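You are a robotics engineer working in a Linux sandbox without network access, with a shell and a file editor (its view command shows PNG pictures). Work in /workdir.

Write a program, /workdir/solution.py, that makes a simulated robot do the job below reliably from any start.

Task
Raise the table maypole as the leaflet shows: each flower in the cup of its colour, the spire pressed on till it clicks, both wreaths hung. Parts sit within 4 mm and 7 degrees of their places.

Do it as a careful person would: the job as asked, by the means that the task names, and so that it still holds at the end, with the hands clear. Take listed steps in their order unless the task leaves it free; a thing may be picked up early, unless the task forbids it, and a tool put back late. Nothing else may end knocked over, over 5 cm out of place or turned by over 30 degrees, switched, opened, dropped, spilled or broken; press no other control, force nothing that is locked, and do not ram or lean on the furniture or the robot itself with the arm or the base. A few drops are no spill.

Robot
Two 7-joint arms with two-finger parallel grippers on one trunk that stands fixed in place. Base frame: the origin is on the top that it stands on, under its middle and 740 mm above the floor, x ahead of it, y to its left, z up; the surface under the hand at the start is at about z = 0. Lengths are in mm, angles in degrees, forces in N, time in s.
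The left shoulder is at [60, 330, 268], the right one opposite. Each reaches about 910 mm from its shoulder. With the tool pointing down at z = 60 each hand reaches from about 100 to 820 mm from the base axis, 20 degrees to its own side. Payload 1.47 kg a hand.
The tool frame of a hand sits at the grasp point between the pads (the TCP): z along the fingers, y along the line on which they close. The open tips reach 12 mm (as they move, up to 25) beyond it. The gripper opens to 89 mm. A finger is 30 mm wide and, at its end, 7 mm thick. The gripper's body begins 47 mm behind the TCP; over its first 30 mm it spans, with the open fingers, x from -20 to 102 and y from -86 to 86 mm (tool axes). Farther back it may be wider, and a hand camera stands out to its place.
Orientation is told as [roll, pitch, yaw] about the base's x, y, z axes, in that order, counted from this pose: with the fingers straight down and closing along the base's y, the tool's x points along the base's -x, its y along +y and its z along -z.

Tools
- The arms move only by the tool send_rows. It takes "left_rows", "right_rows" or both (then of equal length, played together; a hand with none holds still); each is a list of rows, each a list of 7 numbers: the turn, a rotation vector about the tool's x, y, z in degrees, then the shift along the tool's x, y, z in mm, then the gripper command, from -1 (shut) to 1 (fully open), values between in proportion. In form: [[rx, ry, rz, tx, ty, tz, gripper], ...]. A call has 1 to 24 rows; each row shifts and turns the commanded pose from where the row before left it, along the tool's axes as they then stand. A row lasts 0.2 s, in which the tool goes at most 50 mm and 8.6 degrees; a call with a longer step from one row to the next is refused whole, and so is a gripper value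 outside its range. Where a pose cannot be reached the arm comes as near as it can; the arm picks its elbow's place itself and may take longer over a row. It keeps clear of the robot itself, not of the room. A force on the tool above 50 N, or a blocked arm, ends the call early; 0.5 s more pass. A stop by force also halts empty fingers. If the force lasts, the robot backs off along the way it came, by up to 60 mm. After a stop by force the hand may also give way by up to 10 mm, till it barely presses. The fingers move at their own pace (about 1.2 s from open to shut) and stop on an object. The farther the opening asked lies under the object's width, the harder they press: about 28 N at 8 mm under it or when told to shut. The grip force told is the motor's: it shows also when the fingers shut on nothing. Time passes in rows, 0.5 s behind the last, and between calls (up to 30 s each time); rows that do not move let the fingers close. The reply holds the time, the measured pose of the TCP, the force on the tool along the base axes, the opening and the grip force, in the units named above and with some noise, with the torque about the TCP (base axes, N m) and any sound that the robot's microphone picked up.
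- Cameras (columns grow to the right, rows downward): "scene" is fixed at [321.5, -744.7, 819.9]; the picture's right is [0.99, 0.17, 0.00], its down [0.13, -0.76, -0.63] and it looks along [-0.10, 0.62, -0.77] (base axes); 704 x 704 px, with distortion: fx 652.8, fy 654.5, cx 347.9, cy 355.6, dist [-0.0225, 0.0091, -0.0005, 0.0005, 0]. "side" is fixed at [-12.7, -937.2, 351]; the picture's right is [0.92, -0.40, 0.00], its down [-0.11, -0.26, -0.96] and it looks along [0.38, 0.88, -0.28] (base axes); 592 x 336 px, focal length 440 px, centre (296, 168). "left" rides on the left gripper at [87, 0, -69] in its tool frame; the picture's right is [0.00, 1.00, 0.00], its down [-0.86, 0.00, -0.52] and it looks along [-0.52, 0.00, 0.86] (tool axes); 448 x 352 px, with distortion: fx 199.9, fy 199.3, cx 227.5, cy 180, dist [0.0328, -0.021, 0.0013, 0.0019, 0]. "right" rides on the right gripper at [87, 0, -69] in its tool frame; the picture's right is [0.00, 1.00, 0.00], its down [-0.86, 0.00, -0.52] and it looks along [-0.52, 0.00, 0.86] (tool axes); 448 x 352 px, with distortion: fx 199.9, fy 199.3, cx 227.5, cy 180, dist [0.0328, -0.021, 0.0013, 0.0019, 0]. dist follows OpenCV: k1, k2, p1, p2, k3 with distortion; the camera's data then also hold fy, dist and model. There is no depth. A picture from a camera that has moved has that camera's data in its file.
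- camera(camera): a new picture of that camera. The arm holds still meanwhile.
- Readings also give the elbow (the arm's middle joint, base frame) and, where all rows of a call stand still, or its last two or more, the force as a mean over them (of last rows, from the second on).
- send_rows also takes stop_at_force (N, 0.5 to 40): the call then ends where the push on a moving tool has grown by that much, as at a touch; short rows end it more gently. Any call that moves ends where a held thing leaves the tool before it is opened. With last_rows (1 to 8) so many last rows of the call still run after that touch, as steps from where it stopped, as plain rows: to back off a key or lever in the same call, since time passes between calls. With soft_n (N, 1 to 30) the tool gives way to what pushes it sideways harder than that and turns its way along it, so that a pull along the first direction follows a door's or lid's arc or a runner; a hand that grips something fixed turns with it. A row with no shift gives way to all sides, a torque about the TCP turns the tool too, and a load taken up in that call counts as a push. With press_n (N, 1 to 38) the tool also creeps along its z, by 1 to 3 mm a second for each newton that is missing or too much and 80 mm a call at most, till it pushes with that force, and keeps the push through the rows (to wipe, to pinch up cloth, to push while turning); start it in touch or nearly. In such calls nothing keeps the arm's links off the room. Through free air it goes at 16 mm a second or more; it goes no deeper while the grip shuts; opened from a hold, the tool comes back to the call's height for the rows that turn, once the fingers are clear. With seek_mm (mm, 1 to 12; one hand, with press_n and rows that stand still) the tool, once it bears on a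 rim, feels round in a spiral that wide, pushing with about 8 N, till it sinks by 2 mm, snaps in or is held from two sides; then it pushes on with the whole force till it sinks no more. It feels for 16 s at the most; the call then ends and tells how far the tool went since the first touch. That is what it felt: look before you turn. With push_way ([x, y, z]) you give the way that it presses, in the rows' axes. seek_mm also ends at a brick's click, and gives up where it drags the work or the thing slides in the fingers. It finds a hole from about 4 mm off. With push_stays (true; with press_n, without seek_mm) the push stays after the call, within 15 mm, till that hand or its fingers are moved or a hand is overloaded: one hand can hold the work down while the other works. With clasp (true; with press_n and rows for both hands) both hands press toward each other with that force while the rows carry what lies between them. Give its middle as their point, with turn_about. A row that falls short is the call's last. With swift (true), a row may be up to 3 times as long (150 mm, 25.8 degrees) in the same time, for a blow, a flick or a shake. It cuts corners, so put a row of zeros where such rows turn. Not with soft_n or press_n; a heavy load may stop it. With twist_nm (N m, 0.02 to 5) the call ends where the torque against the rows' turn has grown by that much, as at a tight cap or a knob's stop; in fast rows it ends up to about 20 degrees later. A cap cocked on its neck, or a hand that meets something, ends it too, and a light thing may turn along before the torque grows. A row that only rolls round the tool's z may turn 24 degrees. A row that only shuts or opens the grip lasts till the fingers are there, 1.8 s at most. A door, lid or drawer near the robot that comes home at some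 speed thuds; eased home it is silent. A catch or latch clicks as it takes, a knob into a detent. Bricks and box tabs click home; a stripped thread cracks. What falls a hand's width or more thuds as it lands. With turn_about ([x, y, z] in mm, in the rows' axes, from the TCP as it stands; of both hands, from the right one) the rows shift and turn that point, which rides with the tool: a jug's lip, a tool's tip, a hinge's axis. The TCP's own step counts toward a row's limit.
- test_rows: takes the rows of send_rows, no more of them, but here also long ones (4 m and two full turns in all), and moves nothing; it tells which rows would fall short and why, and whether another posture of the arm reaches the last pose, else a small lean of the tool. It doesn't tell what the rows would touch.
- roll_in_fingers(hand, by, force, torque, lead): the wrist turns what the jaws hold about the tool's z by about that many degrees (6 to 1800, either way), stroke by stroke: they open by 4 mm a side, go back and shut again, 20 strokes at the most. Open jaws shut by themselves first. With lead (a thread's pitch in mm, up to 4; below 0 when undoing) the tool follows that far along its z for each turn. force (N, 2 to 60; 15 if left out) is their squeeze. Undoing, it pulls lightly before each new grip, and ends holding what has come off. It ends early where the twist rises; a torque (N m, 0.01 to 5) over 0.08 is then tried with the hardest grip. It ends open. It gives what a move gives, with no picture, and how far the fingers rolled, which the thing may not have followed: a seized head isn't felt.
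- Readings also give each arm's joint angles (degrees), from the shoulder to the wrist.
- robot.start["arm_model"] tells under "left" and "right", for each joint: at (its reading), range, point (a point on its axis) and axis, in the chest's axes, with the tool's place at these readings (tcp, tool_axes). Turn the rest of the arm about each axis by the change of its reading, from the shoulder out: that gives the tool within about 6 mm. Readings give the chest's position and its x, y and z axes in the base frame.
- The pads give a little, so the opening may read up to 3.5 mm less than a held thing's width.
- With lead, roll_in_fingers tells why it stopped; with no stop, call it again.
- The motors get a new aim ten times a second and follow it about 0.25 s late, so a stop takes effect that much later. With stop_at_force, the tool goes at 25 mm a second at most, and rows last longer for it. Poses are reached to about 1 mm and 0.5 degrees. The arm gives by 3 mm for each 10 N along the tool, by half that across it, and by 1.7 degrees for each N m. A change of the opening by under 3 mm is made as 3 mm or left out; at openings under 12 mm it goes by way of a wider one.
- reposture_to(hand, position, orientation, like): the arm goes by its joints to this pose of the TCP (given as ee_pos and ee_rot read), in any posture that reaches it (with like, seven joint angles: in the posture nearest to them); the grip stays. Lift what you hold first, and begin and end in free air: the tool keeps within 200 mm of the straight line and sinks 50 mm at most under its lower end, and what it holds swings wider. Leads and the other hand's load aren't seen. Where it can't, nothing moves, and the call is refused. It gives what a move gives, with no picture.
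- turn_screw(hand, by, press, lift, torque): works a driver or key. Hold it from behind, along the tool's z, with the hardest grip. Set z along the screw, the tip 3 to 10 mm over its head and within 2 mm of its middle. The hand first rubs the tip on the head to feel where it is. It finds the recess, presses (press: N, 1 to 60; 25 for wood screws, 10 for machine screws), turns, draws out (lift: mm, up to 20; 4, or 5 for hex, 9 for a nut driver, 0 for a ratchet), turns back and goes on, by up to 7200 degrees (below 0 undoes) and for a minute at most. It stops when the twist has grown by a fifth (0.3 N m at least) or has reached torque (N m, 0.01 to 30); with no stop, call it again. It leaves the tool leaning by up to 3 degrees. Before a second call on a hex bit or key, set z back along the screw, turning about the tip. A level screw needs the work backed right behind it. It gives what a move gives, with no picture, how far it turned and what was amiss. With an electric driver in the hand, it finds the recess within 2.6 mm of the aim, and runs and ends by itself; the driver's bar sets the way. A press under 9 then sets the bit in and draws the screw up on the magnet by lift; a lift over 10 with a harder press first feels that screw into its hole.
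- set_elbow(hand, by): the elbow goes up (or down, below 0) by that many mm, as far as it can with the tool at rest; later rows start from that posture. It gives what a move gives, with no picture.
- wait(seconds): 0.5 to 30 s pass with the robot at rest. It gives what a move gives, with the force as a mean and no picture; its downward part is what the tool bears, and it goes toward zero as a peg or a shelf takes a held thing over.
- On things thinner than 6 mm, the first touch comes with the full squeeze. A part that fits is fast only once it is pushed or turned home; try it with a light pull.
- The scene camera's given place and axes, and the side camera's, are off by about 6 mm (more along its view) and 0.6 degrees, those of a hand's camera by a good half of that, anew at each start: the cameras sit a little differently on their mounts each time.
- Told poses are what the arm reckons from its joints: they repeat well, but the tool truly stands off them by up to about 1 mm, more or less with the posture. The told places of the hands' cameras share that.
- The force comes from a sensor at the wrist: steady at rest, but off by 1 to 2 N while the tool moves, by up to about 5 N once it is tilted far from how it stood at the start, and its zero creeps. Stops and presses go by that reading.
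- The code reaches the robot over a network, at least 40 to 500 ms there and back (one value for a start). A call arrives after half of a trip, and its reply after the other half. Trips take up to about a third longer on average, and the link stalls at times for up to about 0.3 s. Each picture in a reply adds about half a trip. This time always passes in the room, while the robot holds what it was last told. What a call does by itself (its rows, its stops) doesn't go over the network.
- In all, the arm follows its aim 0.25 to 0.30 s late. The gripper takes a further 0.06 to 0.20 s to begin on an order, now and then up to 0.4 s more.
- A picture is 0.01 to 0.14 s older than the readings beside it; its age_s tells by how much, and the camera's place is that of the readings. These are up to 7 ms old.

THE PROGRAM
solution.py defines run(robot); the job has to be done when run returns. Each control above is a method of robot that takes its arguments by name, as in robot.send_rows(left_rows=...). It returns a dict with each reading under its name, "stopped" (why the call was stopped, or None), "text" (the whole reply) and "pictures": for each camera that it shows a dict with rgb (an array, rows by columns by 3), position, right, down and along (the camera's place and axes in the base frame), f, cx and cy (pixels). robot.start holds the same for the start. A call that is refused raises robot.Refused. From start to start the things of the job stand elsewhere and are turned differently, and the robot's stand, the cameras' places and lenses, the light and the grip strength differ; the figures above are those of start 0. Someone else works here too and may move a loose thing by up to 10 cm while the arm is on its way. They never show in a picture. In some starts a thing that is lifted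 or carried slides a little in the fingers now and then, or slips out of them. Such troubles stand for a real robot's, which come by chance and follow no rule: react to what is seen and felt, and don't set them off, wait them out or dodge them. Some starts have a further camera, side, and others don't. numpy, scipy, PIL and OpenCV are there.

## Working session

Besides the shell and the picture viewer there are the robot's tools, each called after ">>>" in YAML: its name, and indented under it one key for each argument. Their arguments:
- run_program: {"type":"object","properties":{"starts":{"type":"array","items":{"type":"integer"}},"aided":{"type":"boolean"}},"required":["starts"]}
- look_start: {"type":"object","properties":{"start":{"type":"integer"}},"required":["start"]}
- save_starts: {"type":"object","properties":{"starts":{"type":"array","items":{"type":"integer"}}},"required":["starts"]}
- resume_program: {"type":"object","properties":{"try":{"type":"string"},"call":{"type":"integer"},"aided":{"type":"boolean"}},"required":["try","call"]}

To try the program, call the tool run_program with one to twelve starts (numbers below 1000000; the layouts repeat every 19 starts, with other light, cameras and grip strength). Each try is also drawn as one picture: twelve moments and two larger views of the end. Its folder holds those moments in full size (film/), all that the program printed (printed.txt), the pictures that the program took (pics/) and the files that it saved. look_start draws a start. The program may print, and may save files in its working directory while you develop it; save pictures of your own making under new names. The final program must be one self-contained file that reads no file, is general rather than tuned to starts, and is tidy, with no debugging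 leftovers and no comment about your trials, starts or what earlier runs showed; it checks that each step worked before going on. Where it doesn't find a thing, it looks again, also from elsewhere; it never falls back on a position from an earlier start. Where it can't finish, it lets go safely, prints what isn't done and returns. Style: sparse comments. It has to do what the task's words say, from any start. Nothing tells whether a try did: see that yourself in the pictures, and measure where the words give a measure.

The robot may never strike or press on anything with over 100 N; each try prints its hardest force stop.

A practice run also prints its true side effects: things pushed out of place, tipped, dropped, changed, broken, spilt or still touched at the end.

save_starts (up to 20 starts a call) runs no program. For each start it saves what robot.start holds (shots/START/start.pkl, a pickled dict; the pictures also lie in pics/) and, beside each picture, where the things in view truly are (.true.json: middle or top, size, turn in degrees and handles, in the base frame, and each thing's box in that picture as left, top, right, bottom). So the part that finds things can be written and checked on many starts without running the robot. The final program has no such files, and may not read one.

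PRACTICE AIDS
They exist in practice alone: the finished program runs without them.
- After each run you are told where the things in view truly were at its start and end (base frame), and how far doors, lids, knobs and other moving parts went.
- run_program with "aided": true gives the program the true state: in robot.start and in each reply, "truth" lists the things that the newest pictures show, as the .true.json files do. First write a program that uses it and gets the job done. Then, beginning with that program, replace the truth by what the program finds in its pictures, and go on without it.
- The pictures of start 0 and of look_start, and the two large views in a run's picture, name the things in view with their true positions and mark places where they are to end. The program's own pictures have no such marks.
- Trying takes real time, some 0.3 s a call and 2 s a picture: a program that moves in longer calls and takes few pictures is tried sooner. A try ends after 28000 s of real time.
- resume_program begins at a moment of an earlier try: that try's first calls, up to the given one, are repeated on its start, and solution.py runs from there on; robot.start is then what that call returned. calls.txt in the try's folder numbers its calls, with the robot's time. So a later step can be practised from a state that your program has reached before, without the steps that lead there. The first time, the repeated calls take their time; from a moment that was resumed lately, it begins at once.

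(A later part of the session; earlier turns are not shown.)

View /workdir/v/a.png

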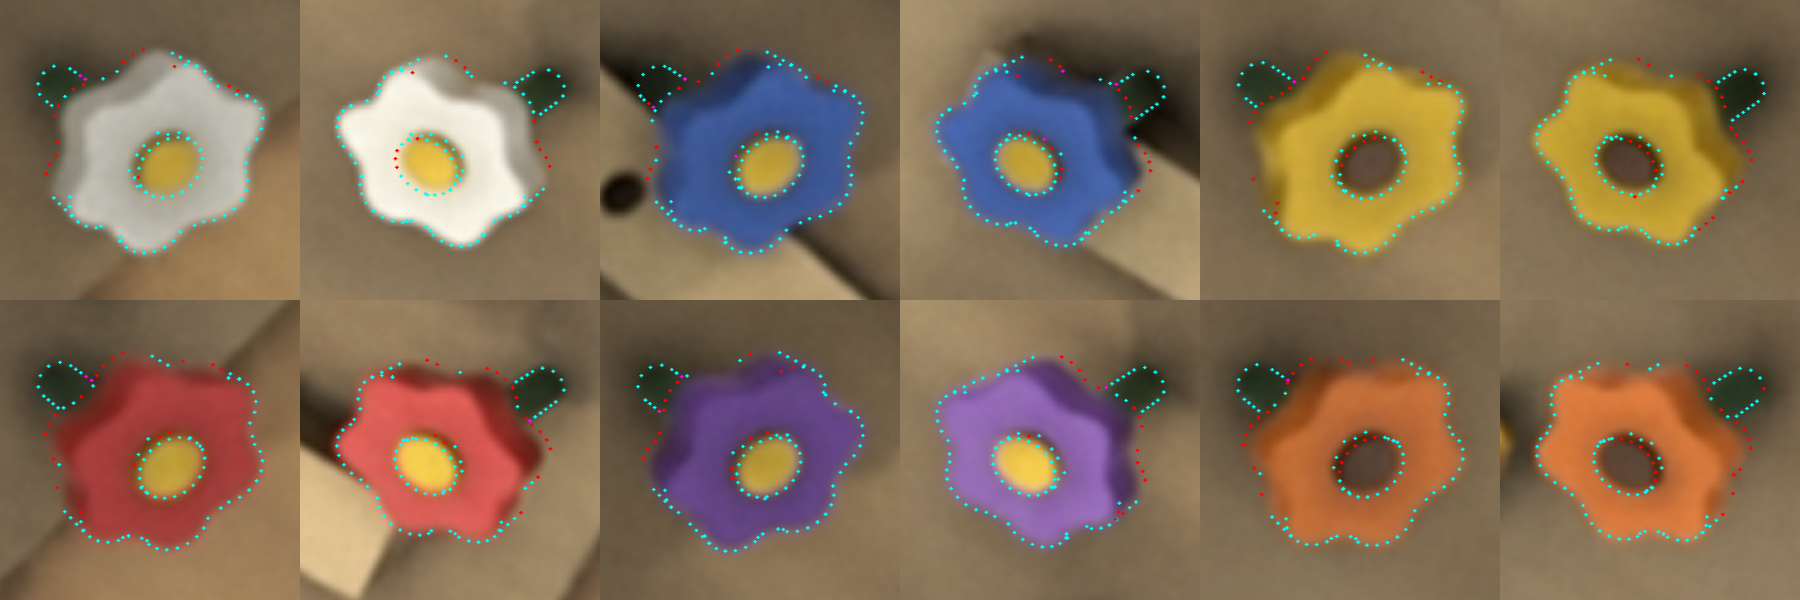

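```bash
cd /workdir && wc -l src/*.py && cat src/10_geometry.py src/20_kit.py
```

```text
  199 src/10_geometry.py
   83 src/20_kit.py
  384 src/30_motion.py
  248 src/40_sight.py
   98 src/90_mech.py
   76 src/91_wreath.py
   45 src/92_data.py
   40 src/base0.py
 1173 total
"""Raises the table maypole: flowers, mast, crossbar, spire, wreaths. Lengths in mm, angles in degrees."""
import functools
import itertools

import cv2
import numpy as np
from scipy.spatial.transform import Rotation

X, Y, Z = np.eye(3)
DOWN = np.diag([-1.0, 1.0, -1.0])


class Trouble(Exception):
    """A step that did not work out."""


# ---------------------------------------------------------------- geometry

def unit(v):
    return v / np.maximum(np.linalg.norm(v, axis=-1, keepdims=True), 1e-9)


def frame(p=(0, 0, 0), R=None):
    T = np.eye(4)
    T[:3, 3] = p
    if R is not None:
        T[:3, :3] = R
    return T


def shift(x=0.0, y=0.0, z=0.0):
    return frame((x, y, z))


def turn(axis, degrees=1.0):
    return frame(R=cv2.Rodrigues(np.radians(np.asarray(axis, float) * degrees))[0])


def nudge(six):
    return frame(six[:3], turn(six[3:])[:3, :3])


def inv(T):
    return frame(-T[:3, :3].T @ T[:3, 3], T[:3, :3].T)


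def put(T, points):
    return np.asarray(points, float) @ T[:3, :3].T + T[:3, 3]


def turn_of(R):
    return Rotation.from_matrix(R[..., :3, :3]).as_rotvec(degrees=True)


def angle(a, b):
    return np.degrees(np.arccos(np.clip(unit(a) @ unit(b), -1, 1)))


def heading(v):
    return np.degrees(np.arctan2(v[1], v[0]))


def wrap(degrees, period=360.0):
    return (degrees + period / 2) % period - period / 2


def apart(A, B):
    return np.linalg.norm(A[:3, 3] - B[:3, 3]), np.linalg.norm(turn_of(inv(A) @ B))


def along(p, z, x=None):
    """The frame at p with this z axis and its x axis nearest to x."""
    z = unit(np.asarray(z, float))
    if x is None:
        x = X if abs(z[2]) > 0.9 else Z
    y = unit(np.cross(z, x))
    return frame(p, np.column_stack([np.cross(y, z), y, z]))


def level(T):
    return frame(T[:3, 3]) @ turn(Z, heading(T[:3, 0]))


def looking_down(p, yaw=0.0, pitch=0.0):
    return frame(p) @ turn(Z, yaw) @ turn(Y, pitch) @ frame(R=DOWN)


@functools.lru_cache(maxsize=None)
def prism(half, is_round, taper):
    """A prism's planes, and points along its edges: each with its direction and the normals of its two faces, as long as these are broad."""
    a = np.radians(np.arange(0, 360, 18))
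    ring = 1.008 * np.column_stack([np.cos(a), np.sin(a)]) if is_round else np.array([(1, -1), (1, 1), (-1, 1), (-1, -1)])
    low, high = (np.column_stack([ring * half[:2] * k, np.full(len(ring), z)]) for k, z in ((1, -half[2]), (taper, half[2])))
    sides = unit(np.cross(np.roll(low, -1, axis=0) - low, high - low))
    planes = np.vstack([np.column_stack([sides, np.sum(sides * low, axis=1)]), (0, 0, 1, half[2]), (0, 0, -1, half[2])])
    edges, spacing = [], max(2.5, min(half[:2]) / 5)
    for i, j in zip(range(len(ring)), np.roll(range(len(ring)), -1)):
        across = 2 * planes[i, 3]
        breadths = (1e5, 1e5) if is_round else (2 * planes[j, 3], across)
        for p, q, faces in ((low[i], low[j], (sides[i] * 2 * half[2], -Z * across)),
                            (high[i], high[j], (sides[i] * 2 * half[2], Z * across)),
                            (low[j], high[j], (sides[i] * breadths[0], sides[j] * breadths[1]))):
            length = np.linalg.norm(q - p)
            count = round(length / spacing) or int(p[2] == q[2] and i % np.ceil(spacing / length / 1.5) == 0)
            edges += [(p + (q - p) * (k + 0.5) / count, (q - p) / length, *faces) for k in range(count)]
    return np.resize(planes, (22, 4)), np.array(edges)


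class Solid:
    """A box, or a round (and maybe tapered) prism about its own z, with a skin of given thickness."""

    def __init__(self, colour, T, half, is_round=False, taper=1.0, skin=0.0):
        self.colour, self.T, self.half = colour, T, np.asarray(half, float)
        self.is_round, self.taper, self.skin = is_round, taper, skin

    def at(self, T):
        return Solid(self.colour, T @ self.T, self.half, self.is_round, self.taper, self.skin)

    def reach(self):
        return np.abs(self.T[:3, :3]) @ (self.half * max(1, self.taper)) + self.skin

    def prism(self):
        half = np.round(self.half + self.skin, 0 if self.skin else 2)
        return prism(tuple(half), self.is_round or self.skin > 0, self.taper)

    def planes(self):
        planes = self.prism()[0]
        normals = planes[:, :3] @ self.T[:3, :3].T
        return np.column_stack([normals, planes[:, 3] + normals @ self.T[:3, 3]])

    def edges(self):
        edges = self.prism()[1] @ self.T[:3, :3].T
        edges[:, 0] += self.T[:3, 3]
        return edges

    def distance(self, points):
        q = np.abs((points - self.T[:3, 3]) @ self.T[:3, :3])
        if self.is_round:
            q = np.column_stack([np.hypot(q[:, 0], q[:, 1]) - self.half[0] * max(1, self.taper),
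                                 q[:, 2] - self.half[2]])
        else:
            q = q - self.half
        return np.linalg.norm(np.maximum(q, 0), axis=1) + np.minimum(q.max(axis=1), 0) - self.skin


def box(colour, xs, ys, zs):
    span = np.array([xs, ys, zs], float)
    return Solid(colour, frame(span.mean(axis=1)), np.abs(span[:, 1] - span[:, 0]) / 2)


def rod(colour, zs, radius, top_radius=None, at=(0, 0)):
    return Solid(colour, shift(*at, np.mean(zs)), (radius, radius, (zs[1] - zs[0]) / 2), True,
                 (top_radius or radius) / radius)


def capsule(a, b, radius):
    a, b = np.asarray(a, float), np.asarray(b, float)
    return Solid(None, along((a + b) / 2, b - a), (0, 0, np.linalg.norm(b - a) / 2), skin=radius)


def placed(solids, T):
    return [s.at(T) for s in solids]


def hits(origin, points, solids):
    """Where the rays from origin through the points enter each solid: 1 is at the point, inf is a miss."""
    rays = points - origin
    middle = unit(unit(rays).mean(axis=0))
    cone = np.arccos(np.clip(unit(rays) @ middle, -1, 1)).max()
    offsets = np.array([s.T[:3, 3] - origin for s in solids])
    sizes = np.array([np.linalg.norm(s.half * max(1, s.taper) + s.skin) for s in solids]) / np.linalg.norm(offsets, axis=1)
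    near = np.flatnonzero((sizes >= 1) | (np.arccos(np.clip(unit(offsets) @ middle, -1, 1)) < cone + np.arcsin(np.minimum(sizes, 1))))
    entry = np.full((len(points), len(solids)), np.inf)
    if len(near):
        planes = np.array([solids[i].planes for i in near], np.float32).transpose(1, 0, 2)
        rate = planes[..., :3] @ rays.T.astype(np.float32)
        rate[rate == 0] = 1e-9
        t = (planes[..., 3] - planes[..., :3] @ origin.astype(np.float32))[..., None] / rate
        enter, leave = np.where(rate < 0, t, -np.inf).max(axis=0), np.where(rate > 0, t, np.inf).min(axis=0)
        entry[:, near] = np.where((enter < leave) & (enter > 0), enter, np.inf).T
    return entry


def clearance(centres, radii, solids, cap=25.0):
    """Least gap to the table and the solids, for each of N poses of a set of balls (N x M x 3)."""
    points = centres.reshape(-1, 3)
    r = np.broadcast_to(radii, centres.shape[:2]).ravel()
    gap = np.minimum(points[:, 2] - r, cap)
    low, high = (points - r[:, None] - cap).T.copy(), (points + r[:, None] + cap).T.copy()
    for s in solids:
        a, b = s.T[:3, 3] - s.reach, s.T[:3, 3] + s.reach
        near = np.flatnonzero((low[2] < b[2]) & (low[1] < b[1]) & (high[1] > a[1]) & (low[0] < b[0]) & (high[0] > a[0]))
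        if len(near):
            gap[near] = np.minimum(gap[near], s.distance(points[near]) - r[near])
    return gap.reshape(centres.shape[:2]).min(axis=1)


# ---------------------------------------------------------------- the kit

COLOURS = ("white", "blue", "yellow", "red", "purple", "orange", "pink")
CUP_RING, CUP_TOP, CUP_FLOOR, SOCKET_TOP, BOARD_TOP = 58.0, 34.5, 21.0, 43.0, 9.0
TENON, SHOULDER, PIN_FOOT, MAST_LENGTH = 22.0, 176.0, 192.0, 205.0
BAR_HEIGHT, HOOK_OUT, HOOK_FLOOR = 16.0, 80.0, -32.0
WREATH_RING, WREATH_TUBE = 22.5, 5.5


def cup_at(colour):
    a = np.radians(COLOURS.index(colour) * 360 / 7 - 90)
    return CUP_RING * np.cos(a), CUP_RING * np.sin(a)


def foot_shape():
    solids = [rod("moss", (0, 20), 80), box("green", (-14.5, 14.5), (-12, 12), (20, SOCKET_TOP)),
              box("dark", (-7.7, 7.7), (-5.3, 5.3), (SOCKET_TOP, SOCKET_TOP + 0.05))]
    for c in COLOURS:
        solids += [rod(c, (20, CUP_TOP), 10.2, at=cup_at(c)), rod("dark", (CUP_TOP, CUP_TOP + 0.05), 3.9, at=cup_at(c))]
    return solids


def flower_shape(colour):
    petals = [rod(colour, (34, 44), 4.6, at=(8.6 * np.cos(a), 8.6 * np.sin(a))) for a in np.radians(np.arange(30, 360, 60))]
    button = rod("dark" if colour in ("yellow", "orange") else "yellow", (44, 46), 4.2)
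    return [rod("green", (0, 34), 3.1), rod(colour, (34, 44), 11.2), button] + petals


def mast_shape():
    return [box("wood", (-7, 7), (-4.7, 4.7), (0.7, TENON)), rod("green", (TENON, SHOULDER), 8),
            box("wood", (-6, 6), (-4.2, 4.2), (SHOULDER, PIN_FOOT)), rod("gold", (PIN_FOOT, MAST_LENGTH), 2.5)]


def crossbar_shape():
    solids = [box("green", (-95, 95), (-9, 9), (0, BAR_HEIGHT)),
              box("dark", (-6.5, 6.5), (-4.6, 4.6), (BAR_HEIGHT, BAR_HEIGHT + 0.05))]
    for x in (-HOOK_OUT, HOOK_OUT):
        xs = (x - 2.8, x + 2.8)
        solids += [box("gold", xs, (8.5, 11), (HOOK_FLOOR - 3, 13)), box("gold", xs, (-11, 11), (HOOK_FLOOR - 3, HOOK_FLOOR)),
                   box("gold", xs, (-11, -8.5), (HOOK_FLOOR, HOOK_FLOOR + 4))]
    return solids


def spire_shape():
    bulb = [(57, 4.5), (60, 7.8), (64, 10.2), (68, 10.8), (72, 9.0), (77, 5.2), (82, 1.2)]
    return [rod("green", (0, 57), 8, 6.5)] + [rod("gold", (a[0], b[0]), a[1], b[1]) for a, b in zip(bulb, bulb[1:])]


def wreath_shape():
    return [Solid("green", turn(Z, a) @ shift(WREATH_RING) @ turn(X, 90), (WREATH_TUBE, WREATH_TUBE, 4.2), True)
            for a in range(0, 360, 18)]


def pole_board_shape():
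    """In the frame of the crossbar as it is delivered."""
    solids = [box("board", (-145, 145), (-115, 205), (0, BOARD_TOP))]
    solids += [box("wood", (x - 6, x + 6), (-21, 21), (BOARD_TOP, 53)) for x in (-45, 45)]
    solids += [box("wood", (x - 5, x + 5), (y - 6, y + 6), (BOARD_TOP, 27)) for x in (-49, 46) for y in (-83, -55)]
    return solids + [box("wood", (-108, 108), (y - 3.5, y + 3.5), (BOARD_TOP, 26)) for y in (80, 100)]


def flower_board_shape():
    solids = [box("board", (-145, 145), (-160, 160), (0, BOARD_TOP))]
    for y in (-110, -40):
        solids.append(box("wood", (-114, 114), (y - 12, y + 12), (BOARD_TOP, 23)))
        solids += [rod("dark", (23, 23.05), 4, at=(x, y)) for x in (-90, -30, 30, 90)]
    return solids


def leaflet_shape():
    sheet = Solid("white", shift(0, -9, 133) @ turn(X, -30), (212, 4, 156))
    return [sheet, box("white", (-212, 212), (-85, 98), (0, 4)), box("white", (-150, 150), (30, 98), (0, 190))]


def stand_shape():
    solids = [rod("robot", (0, 95), 48), box("robot", (-112, 76), (-27, 27), (93, 117)),
              capsule((5, 0, 115), (-120, 0, 700), 20)]
    for y in (-330, 330):
        solids += [rod("robot", (0, 14), 64, at=(60, y)), rod("robot", (0, 220), 48, at=(60, y)),
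                   capsule((60, y, 255), (60, y, 280), 70), box("robot", (-45, 20), (y - 25, y + 25), (0, 70))]
    return solids
```

```bash
cd /workdir && cat src/30_motion.py
```

```text
# ---------------------------------------------------------------- the arms

FULL_OPEN = 88.8
TRANSIT_GAP = 14.0
EYE = frame((86.7, 0, -69.7)) @ turn(Y, -31.15) @ turn(Z, 90)


def tip_reach(width):
    """How far the fingertips stand beyond the TCP; the fingers ride on 55 mm links."""
    return np.sqrt(55.0 ** 2 - (35.5 - (FULL_OPEN - width) / 2) ** 2) - 30.0


@functools.lru_cache(maxsize=None)
def hand_balls(width):
    tip, face = tip_reach(width), width / 2
    balls = []
    for s in (-1, 1):
        balls += [(x, s * (face + 3.5), tip - z, 3.5) for x in (-11.5, -4, 4, 11.5) for z in (3.5, 10, 17)]
        balls += [(x, s * (face + y), tip - 0.5, 0.5) for x in (-14.5, 0, 14.5) for y in (0.5, 6.5)]
        balls += [(x, s * (face + 6), tip - z, 6) for x in (-9.5, 0, 9.5) for z in (25, 34)]
        balls += [(0, s * (face + y), tip - z, r) for y, z, r in ((13, 48, 13), (22, 62, 13), (31, 76, 13))]
    balls += [(x, y, -58, 11) for x in (-15, 15) for y in (-45, -22, 0, 22, 45)]
    balls += [(0, y, z, r) for y in (-24, 0, 24) for z, r in ((-80, 31), (-110, 36), (-140, 39))]
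    balls += [(-45, 0, z, 19) for z in (-90, -112)]
    balls += [(93, 0, -80, 24), (72, 0, -103, 12), (53, 0, -118, 12)]
    return np.array(balls, float)


def hand_shape(width):
    tip, face = tip_reach(width), width / 2
    solids = [box("robot", (-40, 40), (-58, 58), (-170, -46))]
    for s in (-1, 1):
        solids += [box("robot", (-x, x), (s * (face + inner), s * (face + outer)), (tip - back, tip - front))
                   for x, inner, outer, back, front in ((15.5, 0, 8, 22, -0.5), (16.5, 0, 15, 42, 18), (18, 3, 30, 62, 38), (18, 3, 50, 90, 55))]
    return solids


def tool_vector(T):
    """Place, lean (as a level rotation vector) and yaw of a tool pose."""
    axis = np.cross(-Z, T[:3, 2])
    lean = unit(axis) * angle(-Z, T[:3, 2])
    return np.r_[T[:3, 3], lean[:2], heading((turn(-lean)[:3, :3] @ T[:3, :3] @ DOWN)[:, 0])]


def tool_frames(V):
    v = V.reshape(-1, 6)
    lean = Rotation.from_rotvec(np.column_stack([v[:, 3:5], np.zeros(len(v))]), degrees=True)
    T = np.tile(np.eye(4), (len(v), 1, 1))
    T[:, :3, :3] = (lean * Rotation.from_rotvec(v[:, 5:] * Z, degrees=True)).as_matrix() @ DOWN
    T[:, :3, 3] = v[:, :3]
    return T.reshape(V.shape[:-1] + (4, 4))


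def spread(T, balls):
    return np.einsum("nij,mj->nmi", T[:, :3, :3], balls[:, :3]) + T[:, None, :3, 3]


def hand_gap(poses, width, solids):
    balls = hand_balls(round(width))
    return clearance(spread(np.asarray(poses), balls), balls[:, 3], solids)


def is_clear(path, solids, width, load=None):
    """Whether hand and load keep their distance; near the path's ends less room will do."""
    s = np.r_[0, path.steps(12)]
    T = tool_frames(path.at(s))
    gap = hand_gap(T, width, solids)
    if load is not None:
        gap = np.minimum(gap, clearance(spread(T, load), load[:, 3], solids))
    needed = np.minimum(TRANSIT_GAP, np.minimum(gap[0] + 0.12 * s, gap[-1] + 0.12 * (s[-1] - s)) - 1.5)
    return gap[-1] > 1 and np.all(gap >= needed)


def eye_poses(eye, target, yaws):
    """Tool poses, each with a cost, that put the hand's camera at eye with the target in the clear part of its picture."""
    ray, middle = unit(np.asarray(target, float) - eye), unit(np.array([-0.27, 0, 1]))
    for yaw in yaws:
        upright = looking_down((0, 0, 0), yaw)
        swing = unit(np.cross(put(upright, middle), ray)) * angle(put(upright, middle), ray)
        for share in (0, 0.3, 0.55, 0.75, 0.9):
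            R = turn(swing, share) @ upright
            x, y, z = ray @ R[:3, :3]
            if z > 0 and -0.05 < -x / z < 0.5 and abs(y / z) < 0.5:
                yield 0.6 * share * np.linalg.norm(swing), frame(eye) @ R @ frame(-EYE[:3, 3])
                break


class Path:
    """A line through tool vectors; a degree counts as 5 mm."""

    def __init__(self, knots):
        self.knots = np.array(knots)
        step = np.diff(self.knots, axis=0)
        size = np.maximum(np.linalg.norm(step[:, :3], axis=1), 5 * np.linalg.norm(step[:, 3:], axis=1))
        self.marks = np.r_[0, np.cumsum(size + 1e-6)]
        self.length = self.marks[-1]

    def at(self, s):
        return np.column_stack([np.interp(s, self.marks, k) for k in self.knots.T])

    def then(self, poses):
        knots = list(self.knots)
        for T in poses:
            v = tool_vector(T)
            v[5] = knots[-1][5] + wrap(v[5] - knots[-1][5])
            knots.append(v)
        return Path(knots)

    def steps(self, size):
        cuts = [np.linspace(a, b, int(np.ceil((b - a) / size)) + 1)[1:]
                for a, b in zip(self.marks, self.marks[1:]) if b - a > 1e-3]
        return np.concatenate(cuts) if cuts else self.marks[-1:]


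class Arm:
    SAMPLES = 44

    def __init__(self, rig, side):
        self.rig, self.side = rig, side
        self.sign = 1 if side == "left" else -1
        start = rig.robot.start
        model = start["arm_model"][side]
        chest = frame(start["chest position"], np.array(start["chest axes"]).T)
        self.zero, self.limits = np.array(model["at"]), np.array(model["range"])
        self.points = put(chest, model["point"])
        self.axes = unit(np.array(model["axis"]) @ chest[:3, :3].T)
        self.tool = chest @ frame(model["tcp"], np.array(model["tool_axes"]).T)
        self.skews = np.array([np.cross(np.eye(3), a) for a in self.axes])
        self.aim, self.opening, self.load, self.lens = None, FULL_OPEN, None, np.eye(4)
        self.read(start)
        self.ready_pose = looking_down((380, self.sign * 500, 320), self.sign * 70)
        self.ready_joints = self.solve(self.ready_pose, np.array([-25, -30, 0, 130, 0, 75, -130.0]))

    def read(self, reply):
        key = self.side + "_"
        R = Rotation.from_euler("xyz", reply[key + "ee_rot"], degrees=True).as_matrix() @ DOWN
        self.pose = frame(reply[key + "ee_pos"], R)
        self.joints = np.array(reply[key + "joint angles"], float)
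        self.width, self.squeeze = reply[key + "gripper_width"], reply[key + "grasp_force"]
        self.force = np.array(reply.get(key + "mean force", reply[key + "wrist_force"]), float)
        if self.aim is None or np.any(np.array(apart(self.aim, self.pose)) > (2.5, 1.0)):
            self.aim = self.pose

    def forward(self, q):
        a = np.radians(q - self.zero)[..., None, None]
        turns = np.eye(3) + np.sin(a) * self.skews + (1 - np.cos(a)) * (self.skews @ self.skews)
        R, t = np.tile(np.eye(3), (len(q), 1, 1)), np.zeros((len(q), 3))
        points, axes = np.empty((len(q), 7, 3)), np.empty((len(q), 7, 3))
        for i in range(7):
            points[:, i], axes[:, i] = R @ self.points[i] + t, R @ self.axes[i]
            R = R @ turns[:, i]
            t = points[:, i] - R @ self.points[i]
        return R @ self.tool[:3, 3] + t, R @ self.tool[:3, :3], points, axes

    def step_toward(self, q, T):
        p, R, points, axes = self.forward(q)
        miss = np.column_stack([(T[:, :3, 3] - p) / 300, np.cross(R, T[:, :3, :3], axis=1).sum(axis=2) / 2])
        J = np.concatenate([np.cross(axes, p[:, None] - points) / 300, axes], axis=2)
        gain = np.linalg.solve(J.transpose(0, 2, 1) @ J + 1e-4 * np.eye(6), miss[..., None])
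        return q + np.clip(np.degrees((J @ gain)[..., 0]), -25, 25), np.linalg.norm(miss, axis=1) * 300

    def solve(self, T, q):
        q = q[None]
        for _ in range(40):
            q, _ = self.step_toward(q, T[None])
        return q[0]

    def predict(self, q, paths):
        """The joint angles along each path as the arm will choose them, and a cost: inf if it cannot follow."""
        T = tool_frames(np.array([p.at(np.linspace(0, p.length, self.SAMPLES)) for p in paths]))
        q, track, worst = np.tile(q, (len(paths), 1)), [], np.zeros(len(paths))
        for i in range(self.SAMPLES):
            q, _ = self.step_toward(q, T[:, i])
            q, miss = self.step_toward(q, T[:, i])
            worst = np.maximum(worst, miss)
            track.append(q)
        track = np.stack(track, axis=1)
        room = np.minimum(track - self.limits[:, 0], self.limits[:, 1] - track)
        needed = np.minimum(room[:, :1] - 0.5, [8, 6, 8, 3, 8, 6, 7])
        tight = np.maximum(0, [25, 25, 25, 12, 25, 25, 25] - room[:, 3:].min(axis=1)).sum(axis=1)
        travel = np.abs(np.diff(track, axis=1)).max(axis=2).sum(axis=1)
        twist = np.abs(track[:, -1, 2]) + 0.3 * np.abs(track[:, -1, 4]) + 3 * np.maximum(0, 15 - np.abs(track[:, -1, 5]))
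        cost = 0.3 * travel + 3 * tight + 0.3 * twist + 0.05 * np.array([p.length for p in paths])
        return track, np.where((room >= needed).all(axis=(1, 2)) & (worst < 6), cost, np.inf)

    def bones(self, q):
        p, R, points, axes = self.forward(q)
        shoulder, elbow, wrist, flange = points[:, 1], points[:, 3], points[:, 4], points[:, 6]
        back = axes[:, 4] * np.sign(np.sum(axes[:, 4] * (elbow - wrist), axis=1))[:, None]
        return [(shoulder, elbow, 62), (elbow, wrist + 250 * back, 58), (wrist + 250 * back, wrist, 58),
                (wrist - 22 * axes[:, 5], wrist + 22 * axes[:, 5], 54), (flange - 112 * R[:, :, 2], flange - 10 * R[:, :, 2], 46)]

    def link_balls(self, q):
        balls = [(a + (b - a) * u, r) for (a, b, r), n in zip(self.bones(q)[1:], (2, 7, 2, 4)) for u in np.linspace(0, 1, n)]
        return np.stack([c for c, _ in balls], axis=1), np.array([r for _, r in balls], float)

    def links(self):
        return [capsule(a[0], b[0], r) for a, b, r in self.bones(self.joints[None])]

    def blockers(self):
        """What of the robot may stand in the way of this hand's camera."""
        other = self.rig.other(self)
        camera = box("robot", (38, 118), (-24, 24), (-125, -58))
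        return (placed(hand_shape(self.width), self.pose) + self.links()[:2]
                + placed(hand_shape(other.width) + [camera], other.pose) + other.links())

    def solids(self):
        return self.links() + placed([box(None, (-60, 115), (-86, 86), (-150, 25))], self.pose)

    def link_gaps(self, tracks, solids):
        return clearance(*self.link_balls(tracks.reshape(-1, 7)), solids).reshape(tracks.shape[:-1])

    def rows(self, path, marks, start=None):
        rows, before = [], self.aim if start is None else start
        for T in tool_frames(path.at(marks)):
            step = inv(before) @ T
            rows.append([float(v) for v in (*turn_of(step), *step[:3, 3], self.grip_command())])
            before = T
        return rows

    def grip_command(self):
        return float(np.clip(2 * self.opening / FULL_OPEN - 1, -1, 1))

    def can_follow(self, path):
        size = max(60.0, path.length / max(1, 23 - len(path.marks)))
        try:
            reply = self.rig.robot.test_rows(**{self.side + "_rows": self.rows(path, path.steps(size))})
        except self.rig.robot.Refused:
            return False
        return "would fall short" not in reply["text"]

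    def send(self, rows, **options):
        reply = self.rig.robot.send_rows(**{self.side + "_rows": rows}, **options)
        for row in rows:
            self.aim = self.aim @ frame(row[3:6], turn(row[:3])[:3, :3])
        if reply["stopped"] or "press_n" in options:
            self.aim = None
        return self.rig.read(reply)

    def still(self, count=2):
        return [[0.0] * 6 + [self.grip_command()] for _ in range(count)]

    def follow(self, path, size=38.0, mend=True):
        rows = self.rows(path, path.steps(size)) + self.still(1)
        for i in range(0, len(rows), 24):
            reply = self.send(rows[i:i + 24])
            if reply["stopped"]:
                raise Trouble(f"the {self.side} arm was stopped: {reply['stopped']}")
        goal = tool_frames(path.knots[-1])
        if np.any(np.array(apart(self.pose, goal)) > (4, 2)):
            if not mend or apart(self.pose, goal)[0] > 15:
                raise Trouble(f"the {self.side} arm fell short")
            self.follow(self.line(goal), size, False)

    def line(self, *poses):
        return Path([tool_vector(self.aim)]).then(poses)

    def move(self, *poses, size=30.0):
        self.follow(self.line(*poses), size)

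    def settle(self, goal, within=0.6):
        """Moves to the goal and makes up for what the joints' friction leaves."""
        self.move(goal, size=15.0)
        for _ in range(3):
            miss = goal[:3, 3] - self.pose[:3, 3]
            if np.linalg.norm(miss) < within:
                break
            self.move(frame(0.7 * miss) @ self.aim)

    def feel(self, goal, force=5.0, size=3.0):
        """Moves toward the goal till something pushes back; tells whether something did."""
        path = self.line(goal)
        rows = self.rows(path, path.steps(size))
        return any(self.send(rows[i:i + 24], stop_at_force=force)["stopped"] for i in range(0, len(rows), 24))

    def press(self, way, force, rows=2, **options):
        way = [float(v) for v in self.pose[:3, :3].T @ way]
        return self.send(self.still(rows), press_n=force, push_way=way, **options)

    def grip(self, opening):
        self.opening = opening
        self.send(self.still(1))

    def routes(self, start, goal, detours):
        """Candidate ways between two tool poses: up, across and down, or else by points picked at random."""
        a, b = tool_vector(start), tool_vector(goal)
        near = a[5] + wrap(b[5] - a[5])
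        for yaw in (near, near - 360 * np.sign(near - a[5] or 1)):
            b = np.r_[b[:5], yaw]
            for _ in range(detours):
                yield Path([a, self.detour(a, b), self.detour(b, a), b])
            if detours:
                continue
            if np.linalg.norm(a[:3] - b[:3]) < 260:
                yield Path([a, b])
            for height in (140, 220, 310):
                up, over = (np.r_[v[:2], max(v[2], height), v[3:]] for v in (a, b))
                yield Path([a, up, over, b])
                mid = (up + over) / 2
                yield Path([a, up, np.r_[max(mid[0], 400), mid[1] * 0.7, mid[2], 0, 0, mid[5]], over, b])

    def detour(self, a, b):
        dice = self.rig.dice
        back = -tool_frames(a)[:3, 2] * dice.uniform(0, 120)
        place = a[:3] + back + np.r_[dice.normal(0, 1, 2) * dice.uniform(0, 110), dice.uniform(0, 220)]
        place[2] = min(place[2], max(a[2], 380))
        return np.r_[place, a[3:5] * dice.uniform(0, 1), a[5] + (b[5] - a[5]) * dice.uniform(0, 0.5)]

    def ways(self, options, solids, width, load=None, start=None, rounds=3):
        """Yields (index, path, path with the option's further poses, cost, last joints) for clear ways, the cheapest first.

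        An option is (cost, pose to travel to, poses that are to follow in straight lines)."""
        pose, joints = start or (self.aim, self.joints)
        solids = solids + self.rig.other(self).solids()
        for k in range(rounds if options else 0):
            found = [(i, p, p.then(after)) for i, (_, goal, after) in enumerate(options)
                     for p in self.routes(pose, goal, k and max(3, 80 // len(options)))]
            tracks, costs = self.predict(joints, [whole for _, _, whole in found])
            costs = costs + [options[i][0] for i, _, _ in found]
            best = np.argsort(costs)[:min(250, np.isfinite(costs).sum())]
            if not len(best):
                continue
            gaps = self.link_gaps(tracks[best][:, 1::3], solids)
            costs = costs[best] + 3 * (25 - gaps[:, -1]) + (25 - gaps.min(axis=1))
            least = min(3.0, self.link_gaps(joints[None], solids)[0] - 2)
            for m in np.argsort(costs):
                i, path, whole = found[best[m]]
                track = tracks[best[m]]
                if gaps[m].min() > least and is_clear(path, solids, width, load) and self.link_gaps(track, solids).min() > least:
                    yield i, path, whole, costs[m], track[-1]

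    def plan(self, options, solids, width=None):
        load = None if self.load is None else self.load.balls_in_hand()
        for i, path, whole, *_ in itertools.islice(self.ways(options, solids, width or self.width, load), 14):
            if self.can_follow(whole):
                return i, path
        return None, None

    def travel(self, options, solids):
        """Goes to the best option that can be reached and returns its index, or None."""
        for again in (False, True):
            i, path = self.plan(options, solids)
            if path is not None:
                self.follow(path)
                return i
            if again or not self.untwist(solids, always=True):
                return None

    def untwist(self, solids, always=False):
        """Returns to the ready posture; tells whether the arm has moved."""
        if not always and abs(self.joints[2]) < 50:
            return False
        if np.abs(self.joints - self.ready_joints).max() < 10:
            return False
        spots = [(abs(yaw) / 10, self.ready_pose @ turn(Z, yaw), []) for yaw in (0, -60, 60)]
        _, path = self.plan(spots, solids)
        if path is None:
            return False
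        self.follow(path)
        rpy = Rotation.from_matrix(self.ready_pose[:3, :3] @ DOWN).as_euler("xyz", degrees=True)
        try:
            reply = self.rig.robot.reposture_to(hand=self.side, position=self.ready_pose[:3, 3].tolist(),
                                                orientation=rpy.tolist(), like=self.ready_joints.tolist())
        except self.rig.robot.Refused:
            return True
        self.aim = None
        self.rig.read(reply)
        return True


class Rig:
    def __init__(self, robot):
        self.robot, self.dice = robot, np.random.default_rng(0)
        self.left, self.right = Arm(self, "left"), Arm(self, "right")

    def other(self, arm):
        return self.right if arm is self.left else self.left

    def read(self, reply):
        self.left.read(reply)
        self.right.read(reply)
        return reply
```

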